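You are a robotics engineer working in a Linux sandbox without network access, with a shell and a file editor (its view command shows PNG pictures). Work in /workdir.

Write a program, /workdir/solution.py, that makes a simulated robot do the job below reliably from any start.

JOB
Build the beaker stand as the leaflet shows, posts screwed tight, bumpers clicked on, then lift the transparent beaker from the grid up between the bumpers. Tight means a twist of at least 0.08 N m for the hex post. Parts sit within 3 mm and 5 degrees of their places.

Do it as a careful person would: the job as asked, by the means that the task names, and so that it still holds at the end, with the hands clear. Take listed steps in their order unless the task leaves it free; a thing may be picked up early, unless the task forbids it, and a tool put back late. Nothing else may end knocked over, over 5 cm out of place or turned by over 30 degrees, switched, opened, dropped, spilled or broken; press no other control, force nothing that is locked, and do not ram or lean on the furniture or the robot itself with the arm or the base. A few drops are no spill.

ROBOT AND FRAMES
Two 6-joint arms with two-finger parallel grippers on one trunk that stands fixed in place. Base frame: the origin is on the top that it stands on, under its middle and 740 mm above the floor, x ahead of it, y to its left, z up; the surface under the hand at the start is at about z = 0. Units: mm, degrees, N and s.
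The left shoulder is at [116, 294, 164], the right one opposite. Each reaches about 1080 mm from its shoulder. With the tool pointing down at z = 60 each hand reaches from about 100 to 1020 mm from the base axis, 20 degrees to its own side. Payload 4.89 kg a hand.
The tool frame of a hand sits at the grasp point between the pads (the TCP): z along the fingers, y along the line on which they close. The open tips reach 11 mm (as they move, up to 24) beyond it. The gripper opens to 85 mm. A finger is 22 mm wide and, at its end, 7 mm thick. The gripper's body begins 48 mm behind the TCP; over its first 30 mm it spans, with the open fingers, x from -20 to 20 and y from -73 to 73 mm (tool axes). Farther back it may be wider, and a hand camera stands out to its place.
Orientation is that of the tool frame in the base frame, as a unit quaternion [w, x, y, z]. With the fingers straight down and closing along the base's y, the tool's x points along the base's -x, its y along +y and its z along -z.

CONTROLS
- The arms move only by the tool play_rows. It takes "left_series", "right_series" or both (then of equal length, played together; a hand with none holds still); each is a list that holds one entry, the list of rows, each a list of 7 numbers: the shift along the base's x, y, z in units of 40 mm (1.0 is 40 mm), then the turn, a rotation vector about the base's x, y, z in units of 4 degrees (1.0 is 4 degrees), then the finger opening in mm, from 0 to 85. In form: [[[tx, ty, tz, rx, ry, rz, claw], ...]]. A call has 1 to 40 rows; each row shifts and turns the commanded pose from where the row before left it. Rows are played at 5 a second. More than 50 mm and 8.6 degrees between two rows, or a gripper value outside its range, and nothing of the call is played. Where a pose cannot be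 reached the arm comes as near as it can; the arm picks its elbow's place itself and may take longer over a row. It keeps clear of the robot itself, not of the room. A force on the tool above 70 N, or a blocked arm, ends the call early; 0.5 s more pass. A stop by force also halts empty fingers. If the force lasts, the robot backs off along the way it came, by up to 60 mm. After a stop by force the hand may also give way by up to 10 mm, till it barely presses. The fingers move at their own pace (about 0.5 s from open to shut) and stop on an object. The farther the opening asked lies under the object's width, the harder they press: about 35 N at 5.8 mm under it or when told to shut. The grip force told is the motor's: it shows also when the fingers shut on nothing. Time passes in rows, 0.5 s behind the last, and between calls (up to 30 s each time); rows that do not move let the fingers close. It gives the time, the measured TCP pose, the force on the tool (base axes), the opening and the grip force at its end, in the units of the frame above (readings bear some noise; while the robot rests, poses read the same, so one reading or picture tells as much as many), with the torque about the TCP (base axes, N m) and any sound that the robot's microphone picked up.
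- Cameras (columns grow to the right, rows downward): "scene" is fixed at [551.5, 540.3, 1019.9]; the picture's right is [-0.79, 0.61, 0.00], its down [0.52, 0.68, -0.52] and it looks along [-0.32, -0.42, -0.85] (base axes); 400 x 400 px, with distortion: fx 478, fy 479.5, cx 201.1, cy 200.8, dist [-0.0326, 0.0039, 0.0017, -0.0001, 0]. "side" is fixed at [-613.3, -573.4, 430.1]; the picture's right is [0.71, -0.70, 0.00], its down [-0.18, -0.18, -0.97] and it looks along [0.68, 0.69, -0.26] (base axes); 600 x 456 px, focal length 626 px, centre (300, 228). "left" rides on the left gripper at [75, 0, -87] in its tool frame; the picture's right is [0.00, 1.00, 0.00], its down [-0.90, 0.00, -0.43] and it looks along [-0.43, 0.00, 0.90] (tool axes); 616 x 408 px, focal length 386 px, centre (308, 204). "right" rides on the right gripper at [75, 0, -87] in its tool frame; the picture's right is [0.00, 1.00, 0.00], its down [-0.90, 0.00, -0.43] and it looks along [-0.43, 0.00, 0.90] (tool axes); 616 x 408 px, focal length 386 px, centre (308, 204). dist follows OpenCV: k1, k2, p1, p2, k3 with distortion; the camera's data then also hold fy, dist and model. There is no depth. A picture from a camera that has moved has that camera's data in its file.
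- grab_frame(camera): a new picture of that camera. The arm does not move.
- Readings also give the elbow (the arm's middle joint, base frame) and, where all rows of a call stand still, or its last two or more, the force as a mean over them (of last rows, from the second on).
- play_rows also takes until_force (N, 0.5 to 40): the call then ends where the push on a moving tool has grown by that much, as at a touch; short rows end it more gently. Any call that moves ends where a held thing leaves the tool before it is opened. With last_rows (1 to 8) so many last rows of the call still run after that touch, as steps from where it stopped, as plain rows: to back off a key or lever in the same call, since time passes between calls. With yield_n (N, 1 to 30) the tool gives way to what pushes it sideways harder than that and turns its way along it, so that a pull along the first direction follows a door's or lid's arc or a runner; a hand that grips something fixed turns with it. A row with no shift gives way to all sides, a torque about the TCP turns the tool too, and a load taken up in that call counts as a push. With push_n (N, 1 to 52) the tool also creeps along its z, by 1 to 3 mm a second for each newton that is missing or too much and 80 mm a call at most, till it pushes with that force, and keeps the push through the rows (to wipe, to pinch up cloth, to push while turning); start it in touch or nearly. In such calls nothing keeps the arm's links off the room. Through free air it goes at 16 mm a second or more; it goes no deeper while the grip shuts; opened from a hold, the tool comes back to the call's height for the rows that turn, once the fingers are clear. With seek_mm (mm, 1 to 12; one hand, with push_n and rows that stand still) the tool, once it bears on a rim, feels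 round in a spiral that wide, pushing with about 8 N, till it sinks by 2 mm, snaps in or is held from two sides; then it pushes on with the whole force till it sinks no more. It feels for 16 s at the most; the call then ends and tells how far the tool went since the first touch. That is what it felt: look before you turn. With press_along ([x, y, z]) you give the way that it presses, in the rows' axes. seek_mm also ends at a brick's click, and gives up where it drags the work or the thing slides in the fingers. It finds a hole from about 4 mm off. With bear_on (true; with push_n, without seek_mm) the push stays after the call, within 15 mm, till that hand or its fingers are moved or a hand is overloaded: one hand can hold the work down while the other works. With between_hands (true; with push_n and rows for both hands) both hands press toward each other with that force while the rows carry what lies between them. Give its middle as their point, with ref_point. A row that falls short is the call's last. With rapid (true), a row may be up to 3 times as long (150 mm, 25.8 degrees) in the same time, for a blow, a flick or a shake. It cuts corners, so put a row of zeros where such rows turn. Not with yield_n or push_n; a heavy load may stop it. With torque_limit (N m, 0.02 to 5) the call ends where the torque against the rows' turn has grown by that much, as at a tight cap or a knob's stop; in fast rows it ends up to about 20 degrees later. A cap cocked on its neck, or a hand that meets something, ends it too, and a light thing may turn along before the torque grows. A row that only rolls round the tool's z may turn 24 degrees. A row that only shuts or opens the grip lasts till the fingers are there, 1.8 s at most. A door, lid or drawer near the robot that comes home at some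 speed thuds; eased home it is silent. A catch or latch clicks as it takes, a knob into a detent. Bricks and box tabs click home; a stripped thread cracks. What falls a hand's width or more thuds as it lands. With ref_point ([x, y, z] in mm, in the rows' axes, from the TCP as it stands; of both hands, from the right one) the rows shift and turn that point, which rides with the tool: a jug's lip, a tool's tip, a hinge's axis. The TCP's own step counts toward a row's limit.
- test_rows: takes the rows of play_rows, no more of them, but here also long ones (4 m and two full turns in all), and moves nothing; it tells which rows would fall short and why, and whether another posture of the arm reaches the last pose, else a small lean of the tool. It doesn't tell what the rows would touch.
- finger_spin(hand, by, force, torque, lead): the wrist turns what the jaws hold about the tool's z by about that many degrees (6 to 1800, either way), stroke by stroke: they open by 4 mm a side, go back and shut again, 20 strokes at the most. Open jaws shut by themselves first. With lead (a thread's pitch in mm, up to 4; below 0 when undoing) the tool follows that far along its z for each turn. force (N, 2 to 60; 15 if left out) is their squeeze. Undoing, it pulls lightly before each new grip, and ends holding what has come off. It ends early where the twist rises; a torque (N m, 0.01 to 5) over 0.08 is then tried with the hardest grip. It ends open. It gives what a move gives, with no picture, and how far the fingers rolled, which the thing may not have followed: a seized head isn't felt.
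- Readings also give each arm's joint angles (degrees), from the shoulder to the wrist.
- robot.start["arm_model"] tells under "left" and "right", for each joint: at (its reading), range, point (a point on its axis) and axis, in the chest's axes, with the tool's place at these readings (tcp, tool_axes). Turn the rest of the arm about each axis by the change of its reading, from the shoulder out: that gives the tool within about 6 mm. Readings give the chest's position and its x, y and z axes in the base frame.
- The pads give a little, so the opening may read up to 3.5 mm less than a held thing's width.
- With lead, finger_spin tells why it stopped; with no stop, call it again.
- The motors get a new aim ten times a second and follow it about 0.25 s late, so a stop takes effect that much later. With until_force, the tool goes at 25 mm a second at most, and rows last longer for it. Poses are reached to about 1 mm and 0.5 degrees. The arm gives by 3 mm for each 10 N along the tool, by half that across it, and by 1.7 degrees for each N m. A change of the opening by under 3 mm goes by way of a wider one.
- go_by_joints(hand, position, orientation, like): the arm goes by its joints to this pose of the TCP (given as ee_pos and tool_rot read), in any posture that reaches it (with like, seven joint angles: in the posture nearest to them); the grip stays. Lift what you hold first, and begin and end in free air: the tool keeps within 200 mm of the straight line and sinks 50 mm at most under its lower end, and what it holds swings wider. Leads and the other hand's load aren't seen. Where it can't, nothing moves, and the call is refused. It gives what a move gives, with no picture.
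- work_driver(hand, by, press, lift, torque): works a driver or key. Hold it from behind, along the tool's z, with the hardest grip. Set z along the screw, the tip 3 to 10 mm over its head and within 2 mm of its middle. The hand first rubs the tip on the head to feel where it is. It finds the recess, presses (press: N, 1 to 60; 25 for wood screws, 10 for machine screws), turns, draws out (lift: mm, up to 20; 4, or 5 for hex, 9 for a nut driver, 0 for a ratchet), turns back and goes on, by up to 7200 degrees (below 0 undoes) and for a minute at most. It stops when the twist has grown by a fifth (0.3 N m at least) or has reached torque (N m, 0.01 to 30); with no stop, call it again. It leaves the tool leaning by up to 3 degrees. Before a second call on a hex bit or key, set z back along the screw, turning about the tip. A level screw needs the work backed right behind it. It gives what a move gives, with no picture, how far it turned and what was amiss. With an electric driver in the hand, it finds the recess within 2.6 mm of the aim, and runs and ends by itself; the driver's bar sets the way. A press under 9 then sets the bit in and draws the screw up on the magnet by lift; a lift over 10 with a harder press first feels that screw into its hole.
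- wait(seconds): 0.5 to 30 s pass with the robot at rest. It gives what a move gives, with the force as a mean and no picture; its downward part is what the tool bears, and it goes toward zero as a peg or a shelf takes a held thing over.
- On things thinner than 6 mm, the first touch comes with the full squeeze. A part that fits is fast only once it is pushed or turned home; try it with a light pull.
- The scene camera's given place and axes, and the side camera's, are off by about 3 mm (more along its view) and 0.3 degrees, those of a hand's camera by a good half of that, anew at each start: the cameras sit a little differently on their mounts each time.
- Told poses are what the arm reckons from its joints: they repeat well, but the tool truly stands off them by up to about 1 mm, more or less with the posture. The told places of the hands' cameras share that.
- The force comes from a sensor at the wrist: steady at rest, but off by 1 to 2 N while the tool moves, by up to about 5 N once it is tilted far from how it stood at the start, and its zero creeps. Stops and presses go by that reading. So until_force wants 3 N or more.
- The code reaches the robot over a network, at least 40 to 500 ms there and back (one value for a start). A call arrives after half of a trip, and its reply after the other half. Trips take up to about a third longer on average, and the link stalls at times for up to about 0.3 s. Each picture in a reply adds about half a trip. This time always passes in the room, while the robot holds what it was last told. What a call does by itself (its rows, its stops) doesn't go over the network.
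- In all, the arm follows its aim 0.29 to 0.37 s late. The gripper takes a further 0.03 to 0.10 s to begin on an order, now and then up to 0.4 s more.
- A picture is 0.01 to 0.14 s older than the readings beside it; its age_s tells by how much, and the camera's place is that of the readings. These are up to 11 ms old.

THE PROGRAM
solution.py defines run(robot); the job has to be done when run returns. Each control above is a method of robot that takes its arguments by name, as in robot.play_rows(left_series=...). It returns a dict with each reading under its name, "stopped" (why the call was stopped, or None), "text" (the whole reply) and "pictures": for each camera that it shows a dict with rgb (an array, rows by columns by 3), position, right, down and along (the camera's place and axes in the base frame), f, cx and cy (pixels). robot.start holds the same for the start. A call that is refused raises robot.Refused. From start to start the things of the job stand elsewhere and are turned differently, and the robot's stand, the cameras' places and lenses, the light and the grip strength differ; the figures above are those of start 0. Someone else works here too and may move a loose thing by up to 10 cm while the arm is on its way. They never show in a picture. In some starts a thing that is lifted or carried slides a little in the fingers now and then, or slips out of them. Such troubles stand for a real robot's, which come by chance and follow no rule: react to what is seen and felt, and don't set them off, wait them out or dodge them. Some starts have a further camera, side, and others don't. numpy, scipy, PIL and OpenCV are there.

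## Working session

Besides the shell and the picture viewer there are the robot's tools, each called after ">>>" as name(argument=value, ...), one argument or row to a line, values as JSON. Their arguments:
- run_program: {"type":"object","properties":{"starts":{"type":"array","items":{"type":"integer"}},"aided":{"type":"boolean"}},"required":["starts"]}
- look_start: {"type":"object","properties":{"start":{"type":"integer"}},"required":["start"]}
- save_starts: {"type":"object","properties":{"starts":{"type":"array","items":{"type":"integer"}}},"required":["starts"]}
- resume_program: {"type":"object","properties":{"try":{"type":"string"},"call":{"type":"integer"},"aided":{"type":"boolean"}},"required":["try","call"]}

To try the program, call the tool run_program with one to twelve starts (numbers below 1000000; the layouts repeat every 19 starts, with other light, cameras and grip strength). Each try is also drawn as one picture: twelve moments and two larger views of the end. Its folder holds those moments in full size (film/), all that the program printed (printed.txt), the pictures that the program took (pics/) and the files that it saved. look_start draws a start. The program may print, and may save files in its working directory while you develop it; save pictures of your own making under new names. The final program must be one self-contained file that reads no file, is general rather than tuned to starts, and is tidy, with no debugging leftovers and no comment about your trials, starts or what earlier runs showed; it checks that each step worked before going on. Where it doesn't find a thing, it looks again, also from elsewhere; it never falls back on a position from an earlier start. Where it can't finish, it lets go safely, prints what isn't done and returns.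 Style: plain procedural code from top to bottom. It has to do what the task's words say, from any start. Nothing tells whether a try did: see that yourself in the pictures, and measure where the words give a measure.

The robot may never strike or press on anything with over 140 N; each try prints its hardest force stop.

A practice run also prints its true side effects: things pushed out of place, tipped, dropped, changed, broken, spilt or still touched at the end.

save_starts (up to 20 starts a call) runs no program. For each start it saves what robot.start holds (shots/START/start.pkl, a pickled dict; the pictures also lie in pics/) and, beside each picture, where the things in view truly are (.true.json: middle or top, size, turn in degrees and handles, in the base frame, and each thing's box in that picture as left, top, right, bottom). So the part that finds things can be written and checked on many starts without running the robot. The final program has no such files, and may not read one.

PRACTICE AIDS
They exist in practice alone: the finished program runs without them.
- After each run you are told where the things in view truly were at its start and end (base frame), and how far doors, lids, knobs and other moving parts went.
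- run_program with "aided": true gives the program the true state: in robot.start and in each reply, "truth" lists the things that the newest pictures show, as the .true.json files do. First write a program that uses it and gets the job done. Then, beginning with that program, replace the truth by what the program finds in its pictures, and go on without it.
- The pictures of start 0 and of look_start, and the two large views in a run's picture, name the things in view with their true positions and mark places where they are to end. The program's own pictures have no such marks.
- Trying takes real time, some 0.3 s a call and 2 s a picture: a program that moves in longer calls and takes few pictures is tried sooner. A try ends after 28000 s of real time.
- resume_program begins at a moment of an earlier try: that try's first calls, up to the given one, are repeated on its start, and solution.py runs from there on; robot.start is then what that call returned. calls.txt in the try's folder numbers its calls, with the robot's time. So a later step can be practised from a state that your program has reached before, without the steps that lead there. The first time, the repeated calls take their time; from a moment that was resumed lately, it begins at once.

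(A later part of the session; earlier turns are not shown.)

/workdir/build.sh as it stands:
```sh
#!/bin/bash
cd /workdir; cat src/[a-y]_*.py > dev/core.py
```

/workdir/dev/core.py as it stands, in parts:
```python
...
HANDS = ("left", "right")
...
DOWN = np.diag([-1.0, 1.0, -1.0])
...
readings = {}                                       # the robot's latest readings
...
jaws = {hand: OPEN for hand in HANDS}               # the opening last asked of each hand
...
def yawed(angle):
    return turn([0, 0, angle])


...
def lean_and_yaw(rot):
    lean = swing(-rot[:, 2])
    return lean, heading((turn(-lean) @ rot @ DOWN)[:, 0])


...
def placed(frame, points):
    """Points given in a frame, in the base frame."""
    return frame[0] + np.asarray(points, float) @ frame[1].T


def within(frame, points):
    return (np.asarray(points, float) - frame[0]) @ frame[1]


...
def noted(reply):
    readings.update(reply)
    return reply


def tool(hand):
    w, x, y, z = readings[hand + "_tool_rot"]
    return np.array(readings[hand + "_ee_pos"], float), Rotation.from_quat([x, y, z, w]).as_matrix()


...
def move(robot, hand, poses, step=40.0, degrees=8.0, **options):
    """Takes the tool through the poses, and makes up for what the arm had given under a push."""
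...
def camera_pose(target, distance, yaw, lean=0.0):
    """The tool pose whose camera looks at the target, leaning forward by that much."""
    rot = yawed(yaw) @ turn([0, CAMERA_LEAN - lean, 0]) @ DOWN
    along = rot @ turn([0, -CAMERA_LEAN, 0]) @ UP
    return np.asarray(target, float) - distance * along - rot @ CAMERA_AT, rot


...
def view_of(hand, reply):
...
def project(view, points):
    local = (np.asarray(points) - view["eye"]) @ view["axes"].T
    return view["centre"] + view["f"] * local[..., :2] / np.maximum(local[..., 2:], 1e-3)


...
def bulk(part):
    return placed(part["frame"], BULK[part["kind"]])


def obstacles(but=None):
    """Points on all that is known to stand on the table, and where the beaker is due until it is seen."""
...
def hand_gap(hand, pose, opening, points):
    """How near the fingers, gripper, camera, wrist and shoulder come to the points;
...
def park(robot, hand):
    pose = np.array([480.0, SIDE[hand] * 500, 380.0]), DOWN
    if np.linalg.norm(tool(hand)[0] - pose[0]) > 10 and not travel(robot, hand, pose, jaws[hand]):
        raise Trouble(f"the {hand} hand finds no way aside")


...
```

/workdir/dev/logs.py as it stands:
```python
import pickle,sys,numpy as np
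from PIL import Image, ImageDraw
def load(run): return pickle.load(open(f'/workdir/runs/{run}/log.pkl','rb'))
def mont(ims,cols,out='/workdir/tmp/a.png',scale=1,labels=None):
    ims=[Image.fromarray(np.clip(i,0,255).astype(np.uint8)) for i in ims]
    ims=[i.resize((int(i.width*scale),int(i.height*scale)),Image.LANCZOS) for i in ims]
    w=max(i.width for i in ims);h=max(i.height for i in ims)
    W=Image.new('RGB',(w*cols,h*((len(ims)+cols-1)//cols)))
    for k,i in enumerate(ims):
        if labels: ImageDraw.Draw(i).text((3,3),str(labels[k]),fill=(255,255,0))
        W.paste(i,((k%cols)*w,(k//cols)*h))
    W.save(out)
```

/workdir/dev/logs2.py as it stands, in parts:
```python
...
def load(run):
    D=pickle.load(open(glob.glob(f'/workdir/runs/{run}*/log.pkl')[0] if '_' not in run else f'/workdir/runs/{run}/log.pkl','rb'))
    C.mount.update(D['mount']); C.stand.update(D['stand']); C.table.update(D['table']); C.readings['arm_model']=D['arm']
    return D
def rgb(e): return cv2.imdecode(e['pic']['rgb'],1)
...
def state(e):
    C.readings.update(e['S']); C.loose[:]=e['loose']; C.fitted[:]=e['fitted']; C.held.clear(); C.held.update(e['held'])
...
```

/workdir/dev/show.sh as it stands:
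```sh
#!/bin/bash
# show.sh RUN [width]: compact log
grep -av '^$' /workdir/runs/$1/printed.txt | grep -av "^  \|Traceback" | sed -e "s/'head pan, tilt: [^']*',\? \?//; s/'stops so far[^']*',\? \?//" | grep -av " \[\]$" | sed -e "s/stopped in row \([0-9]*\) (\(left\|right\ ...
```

```bash
cd /workdir && dev/show.sh 023_start9 170 | grep -v "resighted" | sed -n '/FETCH.*bumper/,$p' | head -90
```

```text
[530] FETCH t1244 bumper [160.2 -43.3  11.7] t0 y0 s0.59
[542] stock cpu118 bumper [160.4 -42.5   9.3] t0 y0 s0.56; bumper [ 134.6 -109.3    9.2] t0 y0 s0.41
[547]    ['grasp'] l [155.3, -43.0, 55.2] F [-0.7, 1.3, -0.2] o 32.4 ['r15 touch']
Trying again: the left hand stopped short: r15 touch; the commanded pose now lies on the row's line, as far along as the tool got
[547]   recover
[560] stock cpu121 bumper [ 134.9 -109.1    8.9] t0 y0 s0.58; bumper [  99.8 -219.3    9.5] t0 y0 s0.50; bumper [ 80.2 -34.5   9.3] t0 y0 s0.50; bumper [ 154.7 -184.4    
[560] FETCH t1297 bumper [ 134.9 -109.1    8.9] t0 y0 s0.58
[574] stock cpu123 bumper [ 80.1 -35.3  11.7] t0 y0 s0.58; bumper [ 134.7 -109.6   11.7] t0 y0 s0.56; bumper [  99.6 -220.1   12.1] t0 y0 s0.55; bumper [ 154.5 -184.8   1
[580]   hold right [ 134.5 -109.7   29.7] lean [-0.1 -0.1] yaw 15 bumper [-0.2  0.  28.5] ax [-0.002, -0.0, -1.0] w16.7
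[581]   seat [41.9  0. ]
[586]   inhand bumper [309.1 -99.6 197.6] t0 y-0 s0.00 slid [-0. -0. -0.] truth-c [-0.1 -0.4 -0.6] yaw 171.0 tilt 0
[588]    ['lower'] r [310.1, -100.1, 169.3] F [-0.4, -0.4, 0.8] o 16.7 ['heard: snap', 'r30 touch']
[588]   seated right [ 310.1 -100.1  169.3] lean [ 0.4 -0.1] yaw 15 off [ 0.5 -0.1 -0.3] True nudge [0. 0. 0.]
[590] FETCH t1359 bumper [ 154.5 -184.8   11.8] t0 y0 s0.54
[602] stock cpu127 bumper [ 154.4 -184.7   11.5] t0 y0 s0.54; bumper [  99.2 -220.    11.1] t0 y0 s0.52
[607]    ['grasp'] r [148.7, -188.5, 55.0] F [0.0, -0.8, -0.1] o 32.4 ['r16 touch']
Trying again: the right hand stopped short: r16 touch; the commanded pose now lies on the row's line, as far along as the tool got
[607]   recover
[620] stock cpu130 beaker [ 269.3 -263.8   89.7] t0 y33 s0.24; bumper [ 154.5 -184.8   11.1] t0 y0 s0.53; bumper [ 80.  -34.9  10.9] t0 y0 s0.53; bumper [  99.4 -220.3   
[620] FETCH t1408 bumper [ 80.  -34.9  10.9] t0 y0 s0.53
[635] stock cpu132 bumper [ 80.4 -34.4   9.6] t0 y0 s0.58
[637]   test: left: row 13, 14, 15 (row 13: the arm would meet the other arm; short by 70.0 mm and 0.0 degrees; another posture of the arm rea
[642]   hold left [ 86.9 -45.2  29. ] lean [20.7 11.6] yaw -60 bumper [-0.6 -0.  32.4] ax [0.403, -0.0, -0.915] w16.7
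[643]   seat [ 0.  41.9]
[645]   test: left: row 2, 3 (row 2: the arm would meet the other arm; short by 150.0 mm and 0.0 degrees; another posture of the arm reaches t
[646]   test: left: row 2, 3, 4 (row 2: the arm would meet the other arm; short by 150.0 mm and 0.0 degrees; another posture of the arm reache
   (7 tests)
[655]   inhand bumper [267.9 -58.1 196.6] t0 y15 s0.00 slid [-0.  0. -0.] truth-c [0.1 0.1 1.4] yaw -94.0 tilt 0
[657]    ['lower'] l [276.4, -66.7, 168.8] F [-0.8, 1.7, -0.2] o 16.7 ['heard: snap', 'r31 touch']
[657]   seated left [276.4 -66.7 168.8] lean [16.8 16.6] yaw -45 off [-0.4 -0.2 -0.9] True nudge [-0.  -0.3  0. ]
[659] FETCH t1476 bumper [  99.4 -220.3   10.9] t0 y0 s0.53
[664]   test: right: row 3, 4, 5 (row 3: the arm would meet the robot's body; short by 24.0 mm and 6.0 degrees; no clear posture reaches the l
[665]   test: right: row 3, 4, 5 (row 3: the arm would meet the robot's body; short by 12.0 mm and 3.0 degrees; no clear posture reaches the l
   (10 tests)
[683] stock cpu138 bumper [ 154.2 -184.7   11.5] t0 y0 s0.55; bumper [  99.1 -219.9   11.6] t0 y0 s0.52
[684]   test: right: row 6, 7 (row 6: the arm would meet the robot's body; short by 16.0 mm and 0.0 degrees; another posture of the arm reache
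[685]   test: right: row 6, 7 (row 6: the arm would meet the robot's body; short by 16.0 mm and 0.0 degrees; another posture of the arm reache
   (4 tests)
[693]   hold right [  99.8 -217.    30.6] lean [-11.3   2.7] yaw 75 bumper [-2.9  0.  29.5] ax [0.202, 0.0, -0.979] w16.7
[694]   seat [  0.  -41.9]
[699]   inhand bumper [ 267.9 -141.7  197.8] t0 y-75 s0.00 slid [-0.  0. -0.] truth-c [ 0.1  0.7 -0.8] yaw -166.0 tilt 0
[701]    ['lower'] r [270.9, -141.8, 170.6] F [-0.1, -0.4, 0.4] o 16.7 ['heard: snap', 'r30 touch']
[701]   seated right [ 270.9 -141.8  170.6] lean [ 0.  11.9] yaw -0 off [-0.3 -0.1  0.1] True nudge [0. 0. 0.]
[703] FETCH t1542 bumper [ 154.2 -184.7   11.5] t0 y0 s0.55
[715] stock cpu141 bumper [ 154.4 -184.5   11.5] t0 y0 s0.56
[720]    ['grasp'] r [148.9, -187.7, 55.1] F [-0.2, -0.3, 0.6] o 32.4 ['r15 touch']
Trying again: the right hand stopped short: r15 touch; the commanded pose now lies on the row's line, as far along as the tool got
[720]   recover
[733] stock cpu143 beaker [ 267.9 -261.6   91.1] t0 y35 s0.28; bumper [ 154.3 -184.5   11.2] t0 y0 s0.54
[733] FETCH t1589 bumper [ 154.3 -184.5   11.2] t0 y0 s0.54
[736]   test: left: row 5, 6 (row 5: the arm would meet the other arm; short by 49.0 mm and 0.0 degrees; no clear posture reaches the last pos
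[737]   test: left: row 5, 6 (row 5: the arm would meet the other arm; short by 49.0 mm and 1.0 degrees; no clear posture reaches the last pos
   (11 tests)
[751]    ['views_around'] l [210.1, -201.3, 259.3] F [0.2, 0.8, -1.9] o 85.3 ['r34 the arm was blocked (arm near the other']
Trying again: the left hand stopped short: r34 the arm was blocked (arm near the other arm); the commanded pose is now the measured one
[751]   recover
[766] stock cpu146 beaker [ 268.3 -261.8   90.4] t0 y35 s0.31; bumper [ 154.3 -184.4   10.9] t0 y0 s0.51
[766] FETCH t1634 bumper [ 154.3 -184.4   10.9] t0 y0 s0.51
[778] stock cpu148 bumper [ 154.4 -184.4   11.7] t0 y0 s0.55
[783]    ['grasp'] r [149.3, -187.5, 55.0] F [-1.1, -1.0, 1.4] o 32.4 ['r16 touch']
Trying again: the right hand stopped short: r16 touch; the commanded pose now lies on the row's line, as far along as the tool got
[783]   recover
[796] stock cpu151 beaker [ 268.  -261.7   91.3] t0 y35 s0.29; bumper [ 154.3 -184.8   11.9] t0 y0 s0.53
[796] FETCH t1682 bumper [ 154.3 -184.8   11.9] t0 y0 s0.53
[808] stock cpu153 bumper [ 154.2 -184.5   11.6] t0 y0 s0.54
[813]    ['grasp'] r [149.4, -187.3, 54.7] F [-0.7, -0.8, 1.8] o 32.4 ['r16 touch']
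Trying again: the right hand stopped short: r16 touch; the commanded pose now lies on the row's line, as far along as the tool got
[813]   recover
[826] stock cpu156 beaker [ 268.9 -263.5   89.7] t0 y34 s0.24; bumper [ 154.2 -184.7   11.3] t0 y0 s0.53
[826] FETCH t1730 bumper [ 154.2 -184.7   11.3] t0 y0 s0.53
[829]   test: left: row 5, 6 (row 5: the arm would meet the other arm; short by 55.0 mm and 0.0 degrees; no clear posture reaches the last pos
[830]   test: left: row 5, 6 (row 5: the arm would meet the other arm; short by 55.0 mm and 1.0 degrees; no clear posture reaches the last pos
   (13 tests)
[853] stock cpu158 bumper [ 154.7 -184.4    9.4] t0 y0 s0.56
[854]   test: left: row 1, 2, 3, 4, 5 (row 1: the arm would meet the other arm; short by 5.0 mm and 7.0 degrees; no clear posture reaches the 
[855]   test: left: row 1, 2, 3, 4, 5 (row 1: the arm would meet the other arm; short by 13.0 mm and 10.0 degrees; no clear posture reaches th
   (64 tests)
[924]    ['grasp'] r [150.1, -186.4, 54.7] F [-1.2, -0.6, 1.6] o 32.1 ['r15 touch']
Trying again: the right hand stopped short: r15 touch; the commanded pose now lies on the row's line, as far along as the tool got
[924]   recover
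[937] stock cpu165 beaker [ 268.  -261.7   91.2] t0 y35 s0.30; bumper [ 154.4 -184.7   10.7] t0 y0 s0.54
[937] FETCH t1811 bumper [ 154.4 -184.7   10.7] t0 y0 s0.54
[949] stock cpu166 bumper [ 154.5 -184.6   11.4] t0 y0 s0.53
[954]    ['grasp'] r [149.4, -186.9, 54.8] F [-1.6, -0.9, 1.9] o 32.7 ['r16 touch']
Trying again: the right hand stopped short: r16 touch; the commanded pose now lies on the row's line, as far along as the tool got
[954]   recover
[967] stock cpu169 beaker [ 267.8 -261.7   91.4] t0 y36 s0.27; bumper [ 154.4 -184.8   10.9] t0 y0 s0.53
[967] FETCH t1860 bumper [ 154.4 -184.8   10.9] t0 y0 s0.53
[979] stock cpu171 bumper [ 154.4 -184.6   11.6] t0 y0 s0.55
[984]    ['grasp'] r [149.4, -187.6, 54.9] F [-0.5, -0.2, 1.0] o 32.7 ['r15 touch']
```

```bash
cd /workdir && dev/show.sh 023_start4 170 | grep -v "resighted" | sed -n '/FETCH.*bumper/,$p' | head -70
```

```text
[534] FETCH t1139 bumper [275.2  50.3  11.4] t0 y0 s0.42
[546] stock cpu110 bumper [180.1  36.9  10.3] t0 y0 s0.61; bumper [236.   30.4   9.8] t0 y0 s0.58; bumper [275.1  49.6  10.4] t0 y0 s0.53
[551]    ['grasp'] l [266.3, 49.4, 62.2] F [-1.2, -2.3, 0.9] o 32.9 ['r15 touch']
Trying again: the left hand stopped short: r15 touch; the commanded pose now lies on the row's line, as far along as the tool got
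[551]   recover
[564] stock cpu113 beaker [375.4 -60.2  90.5] t0 y34 s0.29; bumper [179.9  36.5  10.3] t0 y0 s0.59; bumper [236.   30.   10.3] t0 y0 s0.57; bumper [176.3 165.8   9.8] t0 
[564] FETCH t1181 bumper [236.   30.   10.3] t0 y0 s0.57
[576] stock cpu115 bumper [180.   36.7  10.2] t0 y0 s0.60; bumper [236.   30.4  10.3] t0 y0 s0.60; bumper [275.1  49.6  10.2] t0 y0 s0.52
[582]   hold left [236.   30.8  27.6] lean [0.2 0.1] yaw -15 bumper [-0.2 -0.  27.8] ax [0.003, -0.0, -1.0] w16.8
[583]   seat [41.9  0. ]
[588]   inhand bumper [411.3 100.2 196.9] t0 y-0 s0.00 slid [0. 0. 0.] truth-c [-0.3  0.8  0.1] yaw -121.0 tilt 0
[590]    ['lower'] l [410.5, 99.4, 167.7] F [0.8, -1.8, -0.1] o 16.8 ['heard: snap', 'r31 touch']
[590]   seated left [410.5  99.4 167.7] lean [0.  0.3] yaw -15 off [-0.2 -0.3 -0.4] True nudge [0.4 0.1 0. ]
[592] FETCH t1229 bumper [180.   36.7  10.2] t0 y0 s0.60
[604] stock cpu118 bumper [180.   36.7   9.7] t0 y0 s0.58; bumper [176.3 166.5   9.1] t0 y0 s0.54; bumper [274.8  49.3  10.4] t0 y0 s0.50
[610]   hold left [180.3  36.6  27.4] lean [-0.2 -0.3] yaw -60 bumper [ 0.4 -0.  28.2] ax [-0.005, -0.0, -1.0] w16.3
[611]   seat [ 0.  41.9]
[616]   inhand bumper [369.1 141.3 195.8] t0 y30 s0.00 slid [0. 0. 1.] truth-c [-1.1 -0.3  2.2] yaw -90.0 tilt 0
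[618]    ['lower'] l [369.0, 141.9, 167.6] F [0.5, -1.3, 0.6] o 16.8 ['heard: snap', 'r32 touch']
[618]   seated left [369.  141.9 167.6] lean [-0.1 -0.2] yaw -29 off [ 0.   0.5 -1.9] True nudge [0.4 0.1 0. ]
[620] FETCH t1276 bumper [176.3 166.5   9.1] t0 y0 s0.54
[632] stock cpu120 bumper [176.6 166.1   9.6] t0 y0 s0.59
[638]   hold left [176.6 166.2  26.5] lean [-0.  -0.1] yaw -45 bumper [ 0.  -0.  27.4] ax [-0.002, -0.0, -1.0] w16.8
[639]   seat [  0.  -41.9]
[644]   inhand bumper [368.1  57.3 197.8] t0 y15 s0.00 slid [ 0. -0. -0.] truth-c [-0.1  0.7  1.2] yaw -83.0 tilt 0
[646]    ['lower'] l [369.0, 57.7, 166.5] F [1.1, -1.2, 0.7] o 16.8 ['heard: snap', 'r31 touch']
[646]   seated left [369.   57.7 166.5] lean [0.1 0.4] yaw -30 off [-0.1 -0.  -1.2] True nudge [0.4 0.1 0. ]
[648] FETCH t1324 bumper [274.8  49.3  10.4] t0 y0 s0.50
[660] stock cpu123 bumper [275.5  49.5  10. ] t0 y0 s0.53
[665]    ['grasp'] l [266.6, 49.1, 61.0] F [0.2, -2.8, -0.5] o 32.4 ['r14 touch']
Trying again: the left hand stopped short: r14 touch; the commanded pose now lies on the row's line, as far along as the tool got
[665]   recover
[678] stock cpu127 beaker [375.3 -58.1  91.9] t0 y34 s0.28; bumper [275.2  49.4  10.1] t0 y0 s0.51
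[678] FETCH t1368 bumper [275.2  49.4  10.1] t0 y0 s0.51
[692] stock cpu129 bumper [274.7  50.1  11.1] t0 y0 s0.53
[697]    ['grasp'] r [265.1, 50.2, 60.1] F [0.2, 0.3, -0.5] o 32.4 ['r16 touch']
Trying again: the right hand stopped short: r16 touch; the commanded pose now lies on the row's line, as far along as the tool got
[697]   recover
[712] stock cpu132 beaker [375.2 -58.2  91.8] t0 y34 s0.27; bumper [275.4  49.5   9.7] t0 y0 s0.50
[712] FETCH t1426 bumper [275.4  49.5   9.7] t0 y0 s0.50
[724] stock cpu134 bumper [275.1  49.5  10.5] t0 y0 s0.52
[729]    ['grasp'] l [266.2, 49.5, 62.2] F [-0.7, -2.6, 1.7] o 32.4 ['r15 touch']
Trying again: the left hand stopped short: r15 touch; the commanded pose now lies on the row's line, as far along as the tool got
[729]   recover
[742] stock cpu138 beaker [375.4 -60.5  90.3] t0 y34 s0.28; bumper [275.4  49.3  10.3] t0 y0 s0.52
[742] FETCH t1469 bumper [275.4  49.3  10.3] t0 y0 s0.52
[754] stock cpu139 bumper [275.1  49.7  10.1] t0 y0 s0.53
[759]    ['grasp'] l [266.5, 50.1, 60.8] F [-1.0, -2.3, -0.8] o 32.9 ['r15 touch']
Trying again: the left hand stopped short: r15 touch; the commanded pose now lies on the row's line, as far along as the tool got
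[759]   recover
[772] stock cpu143 beaker [375.2 -58.4  91.8] t0 y35 s0.28; bumper [275.2  49.2   9.8] t0 y0 s0.50
[772] FETCH t1511 bumper [275.2  49.2   9.8] t0 y0 s0.50
[786] stock cpu145 bumper [274.6  50.1  10.9] t0 y0 s0.54
[791]    ['grasp'] r [264.9, 50.0, 59.6] F [-0.1, 0.6, -1.9] o 31.9 ['r15 touch']
Trying again: the right hand stopped short: r15 touch; the commanded pose now lies on the row's line, as far along as the tool got
[791]   recover
[806] stock cpu148 beaker [375.2 -58.3  91.6] t0 y34 s0.28; bumper [275.4  49.4   9.9] t0 y0 s0.51
[806] FETCH t1569 bumper [275.4  49.4   9.9] t0 y0 s0.51
[818] stock cpu150 bumper [275.2  49.3  10.3] t0 y0 s0.53
[823]    ['grasp'] l [265.0, 49.1, 61.9] F [-0.2, -1.5, -0.2] o 32.4 ['r14 touch']
Trying again: the left hand stopped short: r14 touch; the commanded pose now lies on the row's line, as far along as the tool got
[823]   recover
[836] stock cpu154 beaker [375.1 -58.4  91.6] t0 y34 s0.28; bumper [275.3  49.4   9.8] t0 y0 s0.51
[836] FETCH t1612 bumper [275.3  49.4   9.8] t0 y0 s0.51
[848] stock cpu156 bumper [275.2  49.5  10.3] t0 y0 s0.52
[853]    ['grasp'] l [267.0, 49.2, 61.2] F [0.0, -2.7, -0.1] o 32.4 ['r15 touch']
Trying again: the left hand stopped short: r15 touch; the commanded pose now lies on the row's line, as far along as the tool got
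[853]   recover
[866] stock cpu160 beaker [375.4 -59.8  90.8] t0 y34 s0.31; bumper [275.2  49.2   9.6] t0 y0 s0.52
[866] FETCH t1655 bumper [275.2  49.2   9.6] t0 y0 s0.52
```

```bash
cd /workdir && cat dev/logs2.py; cat > tmp/h1.py <<'E'
import sys; sys.path.insert(0,'/workdir/dev')
from logs2 import *
from core import *
import re
for run in sys.argv[1:]:
    D=load(run); txt=open(f'runs/{run}/printed.txt').read()
    for m in re.finditer(r"\[(\d+)\]\s+\['grasp'\] (\w) \[([^\]]*)\] F \[([^\]]*)\]",txt):
        call=int(m[1]); e=[e for e in D['log'] if e['call']<call][-1]; state(e); h=e['hand']
        pose=(np.array(eval(m[3])),tool(h)[1])
        P=np.vstack([bulk(p) for p in fitted]+[bulk(p) for p in loose if p['kind']=='beaker'])
        L=within(pose,P); L=L[(L[:,2]<-50)&(L[:,2]>-260)]
        r=np.hypot(L[:,0],L[:,1]); k=np.argsort(r)[:1]
        l,y=lean_and_yaw(pose[1])
        print(run,call,h,pose[0],'lean',l[:2],'yaw %.0f'%y,'gap %.1f'%hand_gap(h,pose,32.5,obstacles()),'nearest',L[k],r[k],'F tool',np.array(eval(m[4]))@pose[1])
E
python3 tmp/h1.py 023_start9 023_start4
```

```text
import sys; sys.path.insert(0,'/workdir/dev')
import pickle,numpy as np,cv2,glob
import core as C
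from logs import mont
np.set_printoptions(precision=1,suppress=True)
def load(run):
    D=pickle.load(open(glob.glob(f'/workdir/runs/{run}*/log.pkl')[0] if '_' not in run else f'/workdir/runs/{run}/log.pkl','rb'))
    C.mount.update(D['mount']); C.stand.update(D['stand']); C.table.update(D['table']); C.readings['arm_model']=D['arm']
    return D
def rgb(e): return cv2.imdecode(e['pic']['rgb'],1)
def view(e):
    pic=dict(e['pic'],rgb=rgb(e)); h=e['hand']; C.readings.update(e['S'])
    return C.with_edges(C.view_of(h,{'pictures':{h:pic}}),e['S'][h+'_opening'])
def state(e):
    C.readings.update(e['S']); C.loose[:]=e['loose']; C.fitted[:]=e['fitted']; C.held.clear(); C.held.update(e['held'])
def between(D,a,b): return [e for e in D['log'] if a<=e['call']<=b]
if __name__=='__main__':
    D=load(sys.argv[1]); E=between(D,int(sys.argv[2]),int(sys.argv[3]))
    n=len(E); mont([rgb(e) for e in E],min(n,3 if n<10 else 4),scale=0.75 if n<10 else 0.55,labels=['%d %s'%(e['call'],e['stack'][-1:]) for e in E])
    for e in E:
        if len(sys.argv)>4: print(e['call'],[(t['centre'],t['yaw'],t['tilt']) for t in e['truth'] or [] if sys.argv[4] in t['name']])
023_start9 346 left [368.3   1.4  28.8] lean [-0.1  0.2] yaw 3 gap -9.8 nearest [[ 48.6 -45.7 -50.9]] [66.7] F tool [ 0.2  0.6 -0.7]
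023_start9 547 left [155.3 -43.   55.2] lean [ 0. -0.] yaw -0 gap 2.7 nearest [[-42.6   1.6 -81. ]] [42.7] F tool [0.7 1.3 0.2]
023_start9 607 right [ 148.7 -188.5   55. ] lean [-0.3  0.1] yaw 30 gap 9.0 nearest [[-51.7  -9.  -81.4]] [52.5] F tool [ 0.4 -0.7  0.1]
023_start9 720 right [ 148.9 -187.7   55.1] lean [ 0.1 -0.2] yaw 30 gap 9.1 nearest [[-51.8  -8.9 -80.9]] [52.6] F tool [ 0.3 -0.2 -0.6]
023_start9 783 right [ 149.3 -187.5   55. ] lean [ 0.1 -0.3] yaw 30 gap 8.7 nearest [[-51.4  -9.3 -80.9]] [52.3] F tool [ 1.4 -0.3 -1.4]
023_start9 813 right [ 149.4 -187.3   54.7] lean [ 0. -0.] yaw 30 gap 8.6 nearest [[-50.8  -9.3 -81.5]] [51.6] F tool [ 1.  -0.3 -1.8]
023_start9 924 right [ 150.1 -186.4   54.7] lean [-0.1 -0.3] yaw 30 gap 10.7 nearest [[-50.   -9.9 -81.3]] [51.] F tool [ 1.3  0.1 -1.6]
023_start9 954 right [ 149.4 -186.9   54.8] lean [ 0.3 -0.2] yaw 30 gap 8.9 nearest [[-51.   -9.2 -81.2]] [51.8] F tool [ 1.8  0.  -1.9]
023_start9 984 right [ 149.4 -187.6   54.9] lean [0.1 0.1] yaw 30 gap 8.8 nearest [[-50.8  -8.7 -81.4]] [51.6] F tool [ 0.5  0.1 -1. ]
023_start9 1095 right [ 150.2 -187.2   54.9] lean [-0.2 -0.1] yaw 30 gap 10.8 nearest [[-50.   -9.  -81.4]] [50.8] F tool [-0.1  0.  -0.3]
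023_start9 1125 right [ 149.2 -187.8   54.9] lean [-0.2  0.2] yaw 30 gap 8.5 nearest [[-50.9  -8.7 -81.6]] [51.6] F tool [ 1.4 -0.2 -1.8]
023_start4 551 left [266.3  49.4  62.2] lean [  0.2 -11.8] yaw -0 gap 12.3 nearest [[-45.7  -1.3 -65.7]] [45.8] F tool [ 1.  -2.3 -1.1]
023_start4 665 left [266.6  49.1  61. ] lean [  0.3 -12.3] yaw -0 gap 12.8 nearest [[-46.2  -0.8 -66.5]] [46.3] F tool [-0.1 -2.8  0.5]
023_start4 697 right [265.1  50.2  60.1] lean [  0.2 -11.9] yaw -0 gap 13.0 nearest [[-47.5  -2.1 -67.4]] [47.5] F tool [-0.1  0.3  0.5]
023_start4 729 left [266.2  49.5  62.2] lean [  0.2 -11.7] yaw -0 gap 12.2 nearest [[-45.7  -1.2 -65.7]] [45.7] F tool [ 0.3 -2.6 -1.8]
023_start4 759 left [266.5  50.1  60.8] lean [  0.1 -12.2] yaw 0 gap 12.3 nearest [[-46.2  -2.3 -66.8]] [46.3] F tool [ 1.2 -2.3  0.6]
023_start4 791 right [264.9  50.   59.6] lean [  0.3 -11.8] yaw -0 gap 12.7 nearest [[-47.7  -1.6 -67.9]] [47.7] F tool [0.5 0.6 1.8]
023_start4 823 left [265.   49.1  61.9] lean [ -0.3 -11.7] yaw 0 gap 13.3 nearest [[-46.9  -1.8 -65.8]] [47.] F tool [ 0.2 -1.5  0.2]
023_start4 853 left [267.   49.2  61.2] lean [ -0.1 -11.8] yaw 0 gap 11.5 nearest [[-45.3  -1.6 -66.8]] [45.3] F tool [ 0.  -2.7  0.1]
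023_start4 885 right [265.6  50.7  61.1] lean [ -0.3 -12.1] yaw 0 gap 12.7 nearest [[-47.    2.5 -66.4]] [47.] F tool [ 0.   0.5 -1.3]
023_start4 917 left [265.5  48.6  47.3] lean [  0.2 -11.9] yaw -0 gap 2.2 nearest [[-49.7  -0.3 -80. ]] [49.7] F tool [-0.8 -2.1 -0.5]
023_start4 947 left [266.5  49.8  61.1] lean [ -0.2 -11.9] yaw -0 gap 11.9 nearest [[-45.9  -2.2 -66.7]] [46.] F tool [ 0.2 -2.5  0.6]
023_start4 979 right [265.9  49.9  61.4] lean [  0.3 -12.3] yaw -0 gap 13.3 nearest [[-46.8  -1.6 -66. ]] [46.9] F tool [-0.7  0.3 -0.3]
023_start4 1011 left [266.5  49.2  62. ] lean [  0.2 -11.8] yaw -0 gap 12.2 nearest [[-45.6  -0.8 -65.9]] [45.6] F tool [ 0.1 -2.   0.8]
023_start4 1041 left [266.8  49.1  62.1] lean [ -0.1 -12. ] yaw 0 gap 12.1 nearest [[-45.5  -1.6 -65.7]] [45.6] F tool [-0.7 -2.3  1.3]
023_start4 1073 right [265.5  50.7  60. ] lean [  0.1 -11.7] yaw -0 gap 12.3 nearest [[-46.8  -2.7 -67.8]] [46.9] F tool [-1.1 -0.7  2.3]
023_start4 1105 left [265.6  48.6  47.1] lean [ -0.1 -11.9] yaw 0 gap 2.1 nearest [[-49.7  -0.9 -80.2]] [49.7] F tool [-0.1 -2.4  0.3]
023_start4 1135 left [266.7  49.9  61.3] lean [ -0.1 -11.7] yaw 0 gap 11.4 nearest [[-45.4  -2.2 -66.7]] [45.5] F tool [-0.4 -2.8  0.7]
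```

```bash
cd /workdir && ls runs/023_start9/film runs/023_start4/film; python3 - <<'E'
import sys; sys.path.insert(0,'/workdir/dev')
from logs2 import *
from core import *
D=load('023_start1')
for e in D['log']:
    if 'hand_over' in e['stack']: print(e['call'],e['hand'],e['stack'])
import cv2
a=cv2.imread('start0/pics/000_side.png'); print(a.shape)
E
python3 dev/logs2.py 023_start1 100 260
```

```text
runs/023_start4/film:
00_0s.png
01_37s.png
02_81s.png
03_120s.png
04_262s.png
05_449s.png
06_725s.png
07_997s.png
08_1368s.png
09_1603s.png
10_1878s.png
11_2092s.png

runs/023_start9/film:
00_0s.png
01_43s.png
02_80s.png
03_120s.png
04_209s.png
05_439s.png
06_692s.png
07_952s.png
08_1305s.png
09_1528s.png
10_1788s.png
11_2055s.png
145 left ['fetch', 'hand_over', 'check_hold']
146 right ['fetch', 'hand_over', 'check_hold']
148 right ['fetch', 'hand_over']
315 left ['fetch', 'hand_over', 'check_hold']
316 right ['fetch', 'hand_over', 'check_hold']
318 right ['fetch', 'hand_over']
393 left ['fetch', 'hand_over', 'check_hold']
394 right ['fetch', 'hand_over', 'check_hold']
396 right ['fetch', 'hand_over']
(456, 600, 3)
```

View /workdir/runs/023_start9/film.png

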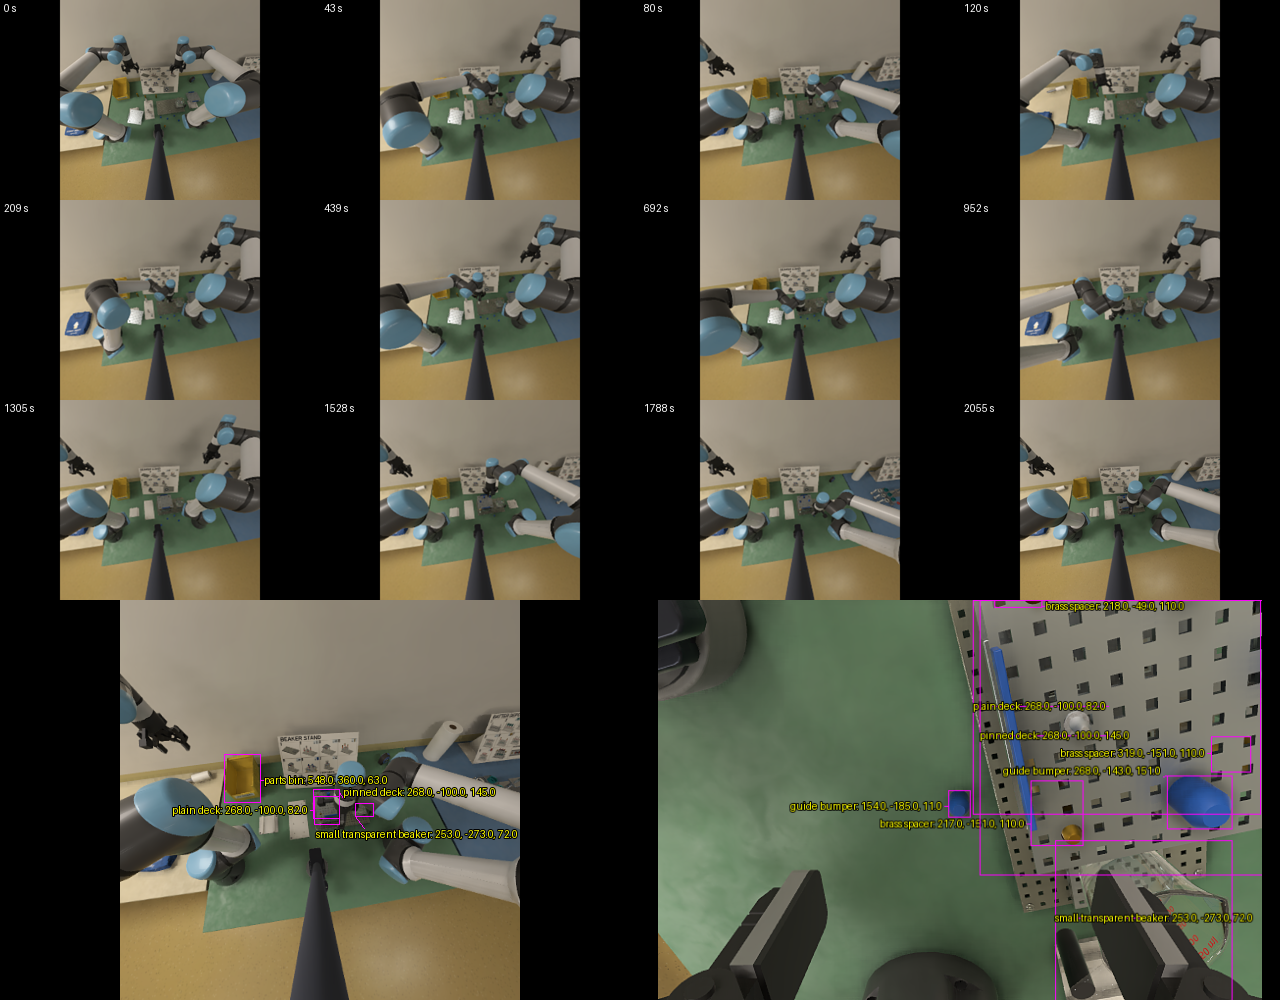

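```bash
cd /workdir && python3 - <<'E'
import sys; sys.path.insert(0,'/workdir/dev')
from logs2 import *
from core import *
import cv2,json,glob
D=load('023_start1')
ims=[cv2.cvtColor(rgb(e),cv2.COLOR_RGB2BGR) for e in D['log'] if e['call'] in (145,146)]
a=cv2.imread('start0/pics/000_side.png')
s=pickle.load(open('shots/0/start.pkl','rb')); readings.update(s)
crops=[]
for i in range(19):
    s=pickle.load(open(f'shots/{i}/start.pkl','rb')); readings.update(s)
    for cam in ('side',):
        if cam not in s['pictures']: continue
        p=s['pictures'][cam]
        v=dict(eye=np.array(p['position']),axes=np.array([p['right'],p['down'],p['along']]),f=p['f'],centre=np.array([p['cx'],p['cy']]))
        for h in HANDS:
            t=tool(h); c=project(v,placed(t,(0,0,-80))).astype(int)
            if 60<c[0]<540 and 70<c[1]<380 and h=='right':
                k=5; im=cv2.resize(np.ascontiguousarray(p['rgb'][c[1]-70:c[1]+70,c[0]-60:c[0]+60,::-1]),None,fx=k,fy=k,interpolation=cv2.INTER_CUBIC)
                im=(255*(im/255.)**0.55).astype(np.uint8)
                for q in [(0,0,0),(0,0,-48),(0,0,-84),(-52,0,-84),(75,0,-87),(0,0,-142)]:
                    u=(project(v,placed(t,q))-c+(60,70))*k; cv2.circle(im,tuple(u.astype(int)),3,(0,0,255),-1)
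                crops.append(im); print(i,t[0],v['eye'])
top=np.hstack(ims); bot=np.hstack(crops[:2]); W=max(top.shape[1],bot.shape[1])
pad=lambda x:np.pad(x,((0,0),(0,W-x.shape[1]),(0,0)))
cv2.imwrite('tmp/a.png',np.vstack([pad((255*(top/255.)**0.6).astype(np.uint8)),pad(bot)]))
E
```

```text
0 [473.2 -36.4 298.6] [-613.3 -573.4  430.1]
10 [ 519.5 -212.5  269.6] [ -13.6 -825.3  473.5]
14 [ 539.5 -153.2  285.8] [ 562.1  140.8 1116.3]
16 [ 574.6 -348.3  303.5] [  176.7 -1249.9  1512.7]
```

View /workdir/tmp/a.png

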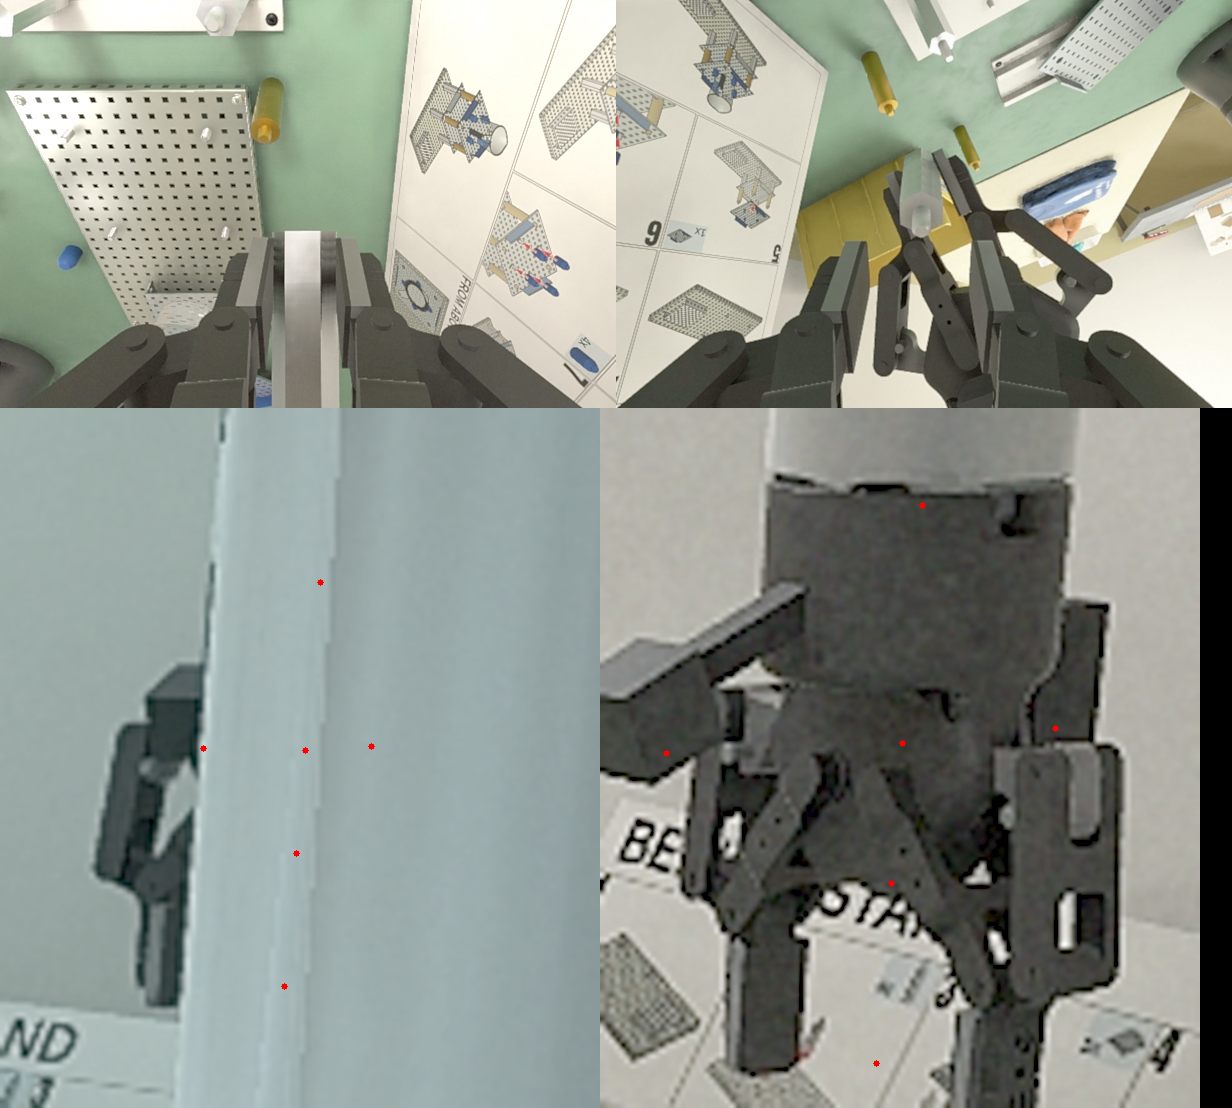

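```bash
cd /workdir && ./build.sh && cat dev/core.py > solution.py && cat >> solution.py <<'E'

import pickle
def run(robot):
    noted(robot.start); out=[]
    park(robot,'left'); park(robot,'right')
    at=np.array([430.,-100,250])
    move(robot,'left',[camera_pose(at+(0,0,110),300,-90,90)])
    for yaw,op in ((0,32),(90,32),(-90,32),(-45,32)):
        jaws['right']=op
        move(robot,'right',[(at,yawed(yaw)@DOWN)])
        out.append((robot.grab_frame(camera='left')['pictures']['left'],tool('right')))
    jaws['right']=85
    move(robot,'right',[(at,yawed(-90)@DOWN)])
    out.append((robot.grab_frame(camera='left')['pictures']['left'],tool('right')))
    move(robot,'right',[(at,yawed(0)@DOWN)])
    move(robot,'left',[camera_pose(at+(0,0,200),420,-90,80)])
    out.append((robot.grab_frame(camera='left')['pictures']['left'],tool('right')))
    pickle.dump(out,open('hand.pkl','wb'))
    print(' '*1400)
E
```

```text
(no output)
```

>>> run_program(
  starts=[10],
  aided=true,
)

```text
start 10: the program ran to its end; ended at 39 s after 18 calls; force stops 0; side effects: none; picture: runs/024_start10/film.png
truly, at the start (base frame, mm): brass spacer middle [514.0, 111.0, 35.0], turned 66.0 degrees; brass spacer middle [498.0, -61.0, 35.0], turned -129.0 degrees; brass spacer middle [515.0, 313.0, 35.0], turned -81.0 degrees; brass spacer middle [524.0, 72.0, 35.0], turned -6.0 degrees; plain deck middle [276.0, 334.0, 20.0], turned 85.0 degrees; pinned deck middle [353.0, -362.0, 24.0], turned -73.0 degrees; small transparent beaker middle [361.0, -176.0, 72.0], turned 34.0 degrees; hex post middle [286.0, 145.0, 44.0], turned -90.0 degrees; hex post middle [341.0, 145.0, 44.0], turned -90.0 degrees; hex post middle [396.0, 145.0, 44.0], turned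 -90.0 degrees; hex post middle [451.0, 145.0, 44.0], turned -90.0 degrees; guide bumper middle [163.0, 33.0, 11.0], turned 74.0 degrees; guide bumper middle [259.0, 43.0, 11.0], turned -67.0 degrees; guide bumper middle [201.0, -115.0, 11.0], turned 83.0 degrees; guide bumper middle [266.0, -225.0, 11.0], turned -98.0 degrees; leaflet middle [679.0, -22.0, 133.0], turned -88.0 degrees
truly, at the end (base frame, mm): brass spacer middle [514.0, 111.0, 35.0], turned 66.0 degrees; brass spacer middle [498.0, -61.0, 35.0], turned -129.0 degrees; brass spacer middle [515.0, 313.0, 35.0], turned -81.0 degrees; brass spacer middle [524.0, 72.0, 35.0], turned -6.0 degrees; plain deck middle [276.0, 334.0, 20.0], turned 85.0 degrees; pinned deck middle [353.0, -362.0, 24.0], turned -73.0 degrees; small transparent beaker middle [361.0, -176.0, 72.0], turned 34.0 degrees; hex post middle [286.0, 145.0, 44.0], turned -90.0 degrees; hex post middle [341.0, 145.0, 44.0], turned -90.0 degrees; hex post middle [396.0, 145.0, 44.0], turned -90.0 degrees; hex post middle [451.0, 145.0, 44.0], turned -90.0 degrees; guide bumper middle [163.0, 33.0, 11.0], turned 74.0 degrees; guide bumper middle [259.0, 43.0, 11.0], turned -67.0 degrees; guide bumper middle [201.0, -115.0, 11.0], turned 83.0 degrees; guide bumper middle [266.0, -225.0, 11.0], turned -98.0 degrees; leaflet middle [679.0, -22.0, 133.0], turned -88.0 degrees
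```

```bash
cd /workdir && cat > tmp/h2.py <<'E'
import sys; sys.path.insert(0,'/workdir/dev')
import pickle,cv2,numpy as np
from core import *
out=pickle.load(open('runs/024_start10/hand.pkl','rb'))
ims=[]
for i in (0,1,2,3):
    p,t=out[i]; v=view_of('left',{'pictures':{'left':p}})
    k=3; x0,x1=208,408
    im=cv2.resize(np.ascontiguousarray(p['rgb'][40:370,x0-40:x1+40,::-1]),None,fx=k*0.75,fy=k*0.75,interpolation=cv2.INTER_CUBIC)
    im=(255*(im/255.)**0.55).astype(np.uint8)
    P=lambda q:tuple(((project(v,placed(t,q))-(x0-40,40)+0.5)*k*0.75).astype(int))
    ax=np.array([1,0,0]) if i in(0,3) else np.array([0,1,0])
    for z in range(0,-200,-20):
        for a in range(-100,101,20):
            cv2.circle(im,P(ax*a+(0,0,z)),2,(0,0,255) if a%100 and z%100 else (255,0,0),-1)
    ims.append(im)
cv2.imwrite('tmp/a.png',np.vstack([np.hstack(ims[:2]),np.hstack(ims[2:])]))
E
python3 tmp/h2.py
```

```text
(no output)
```

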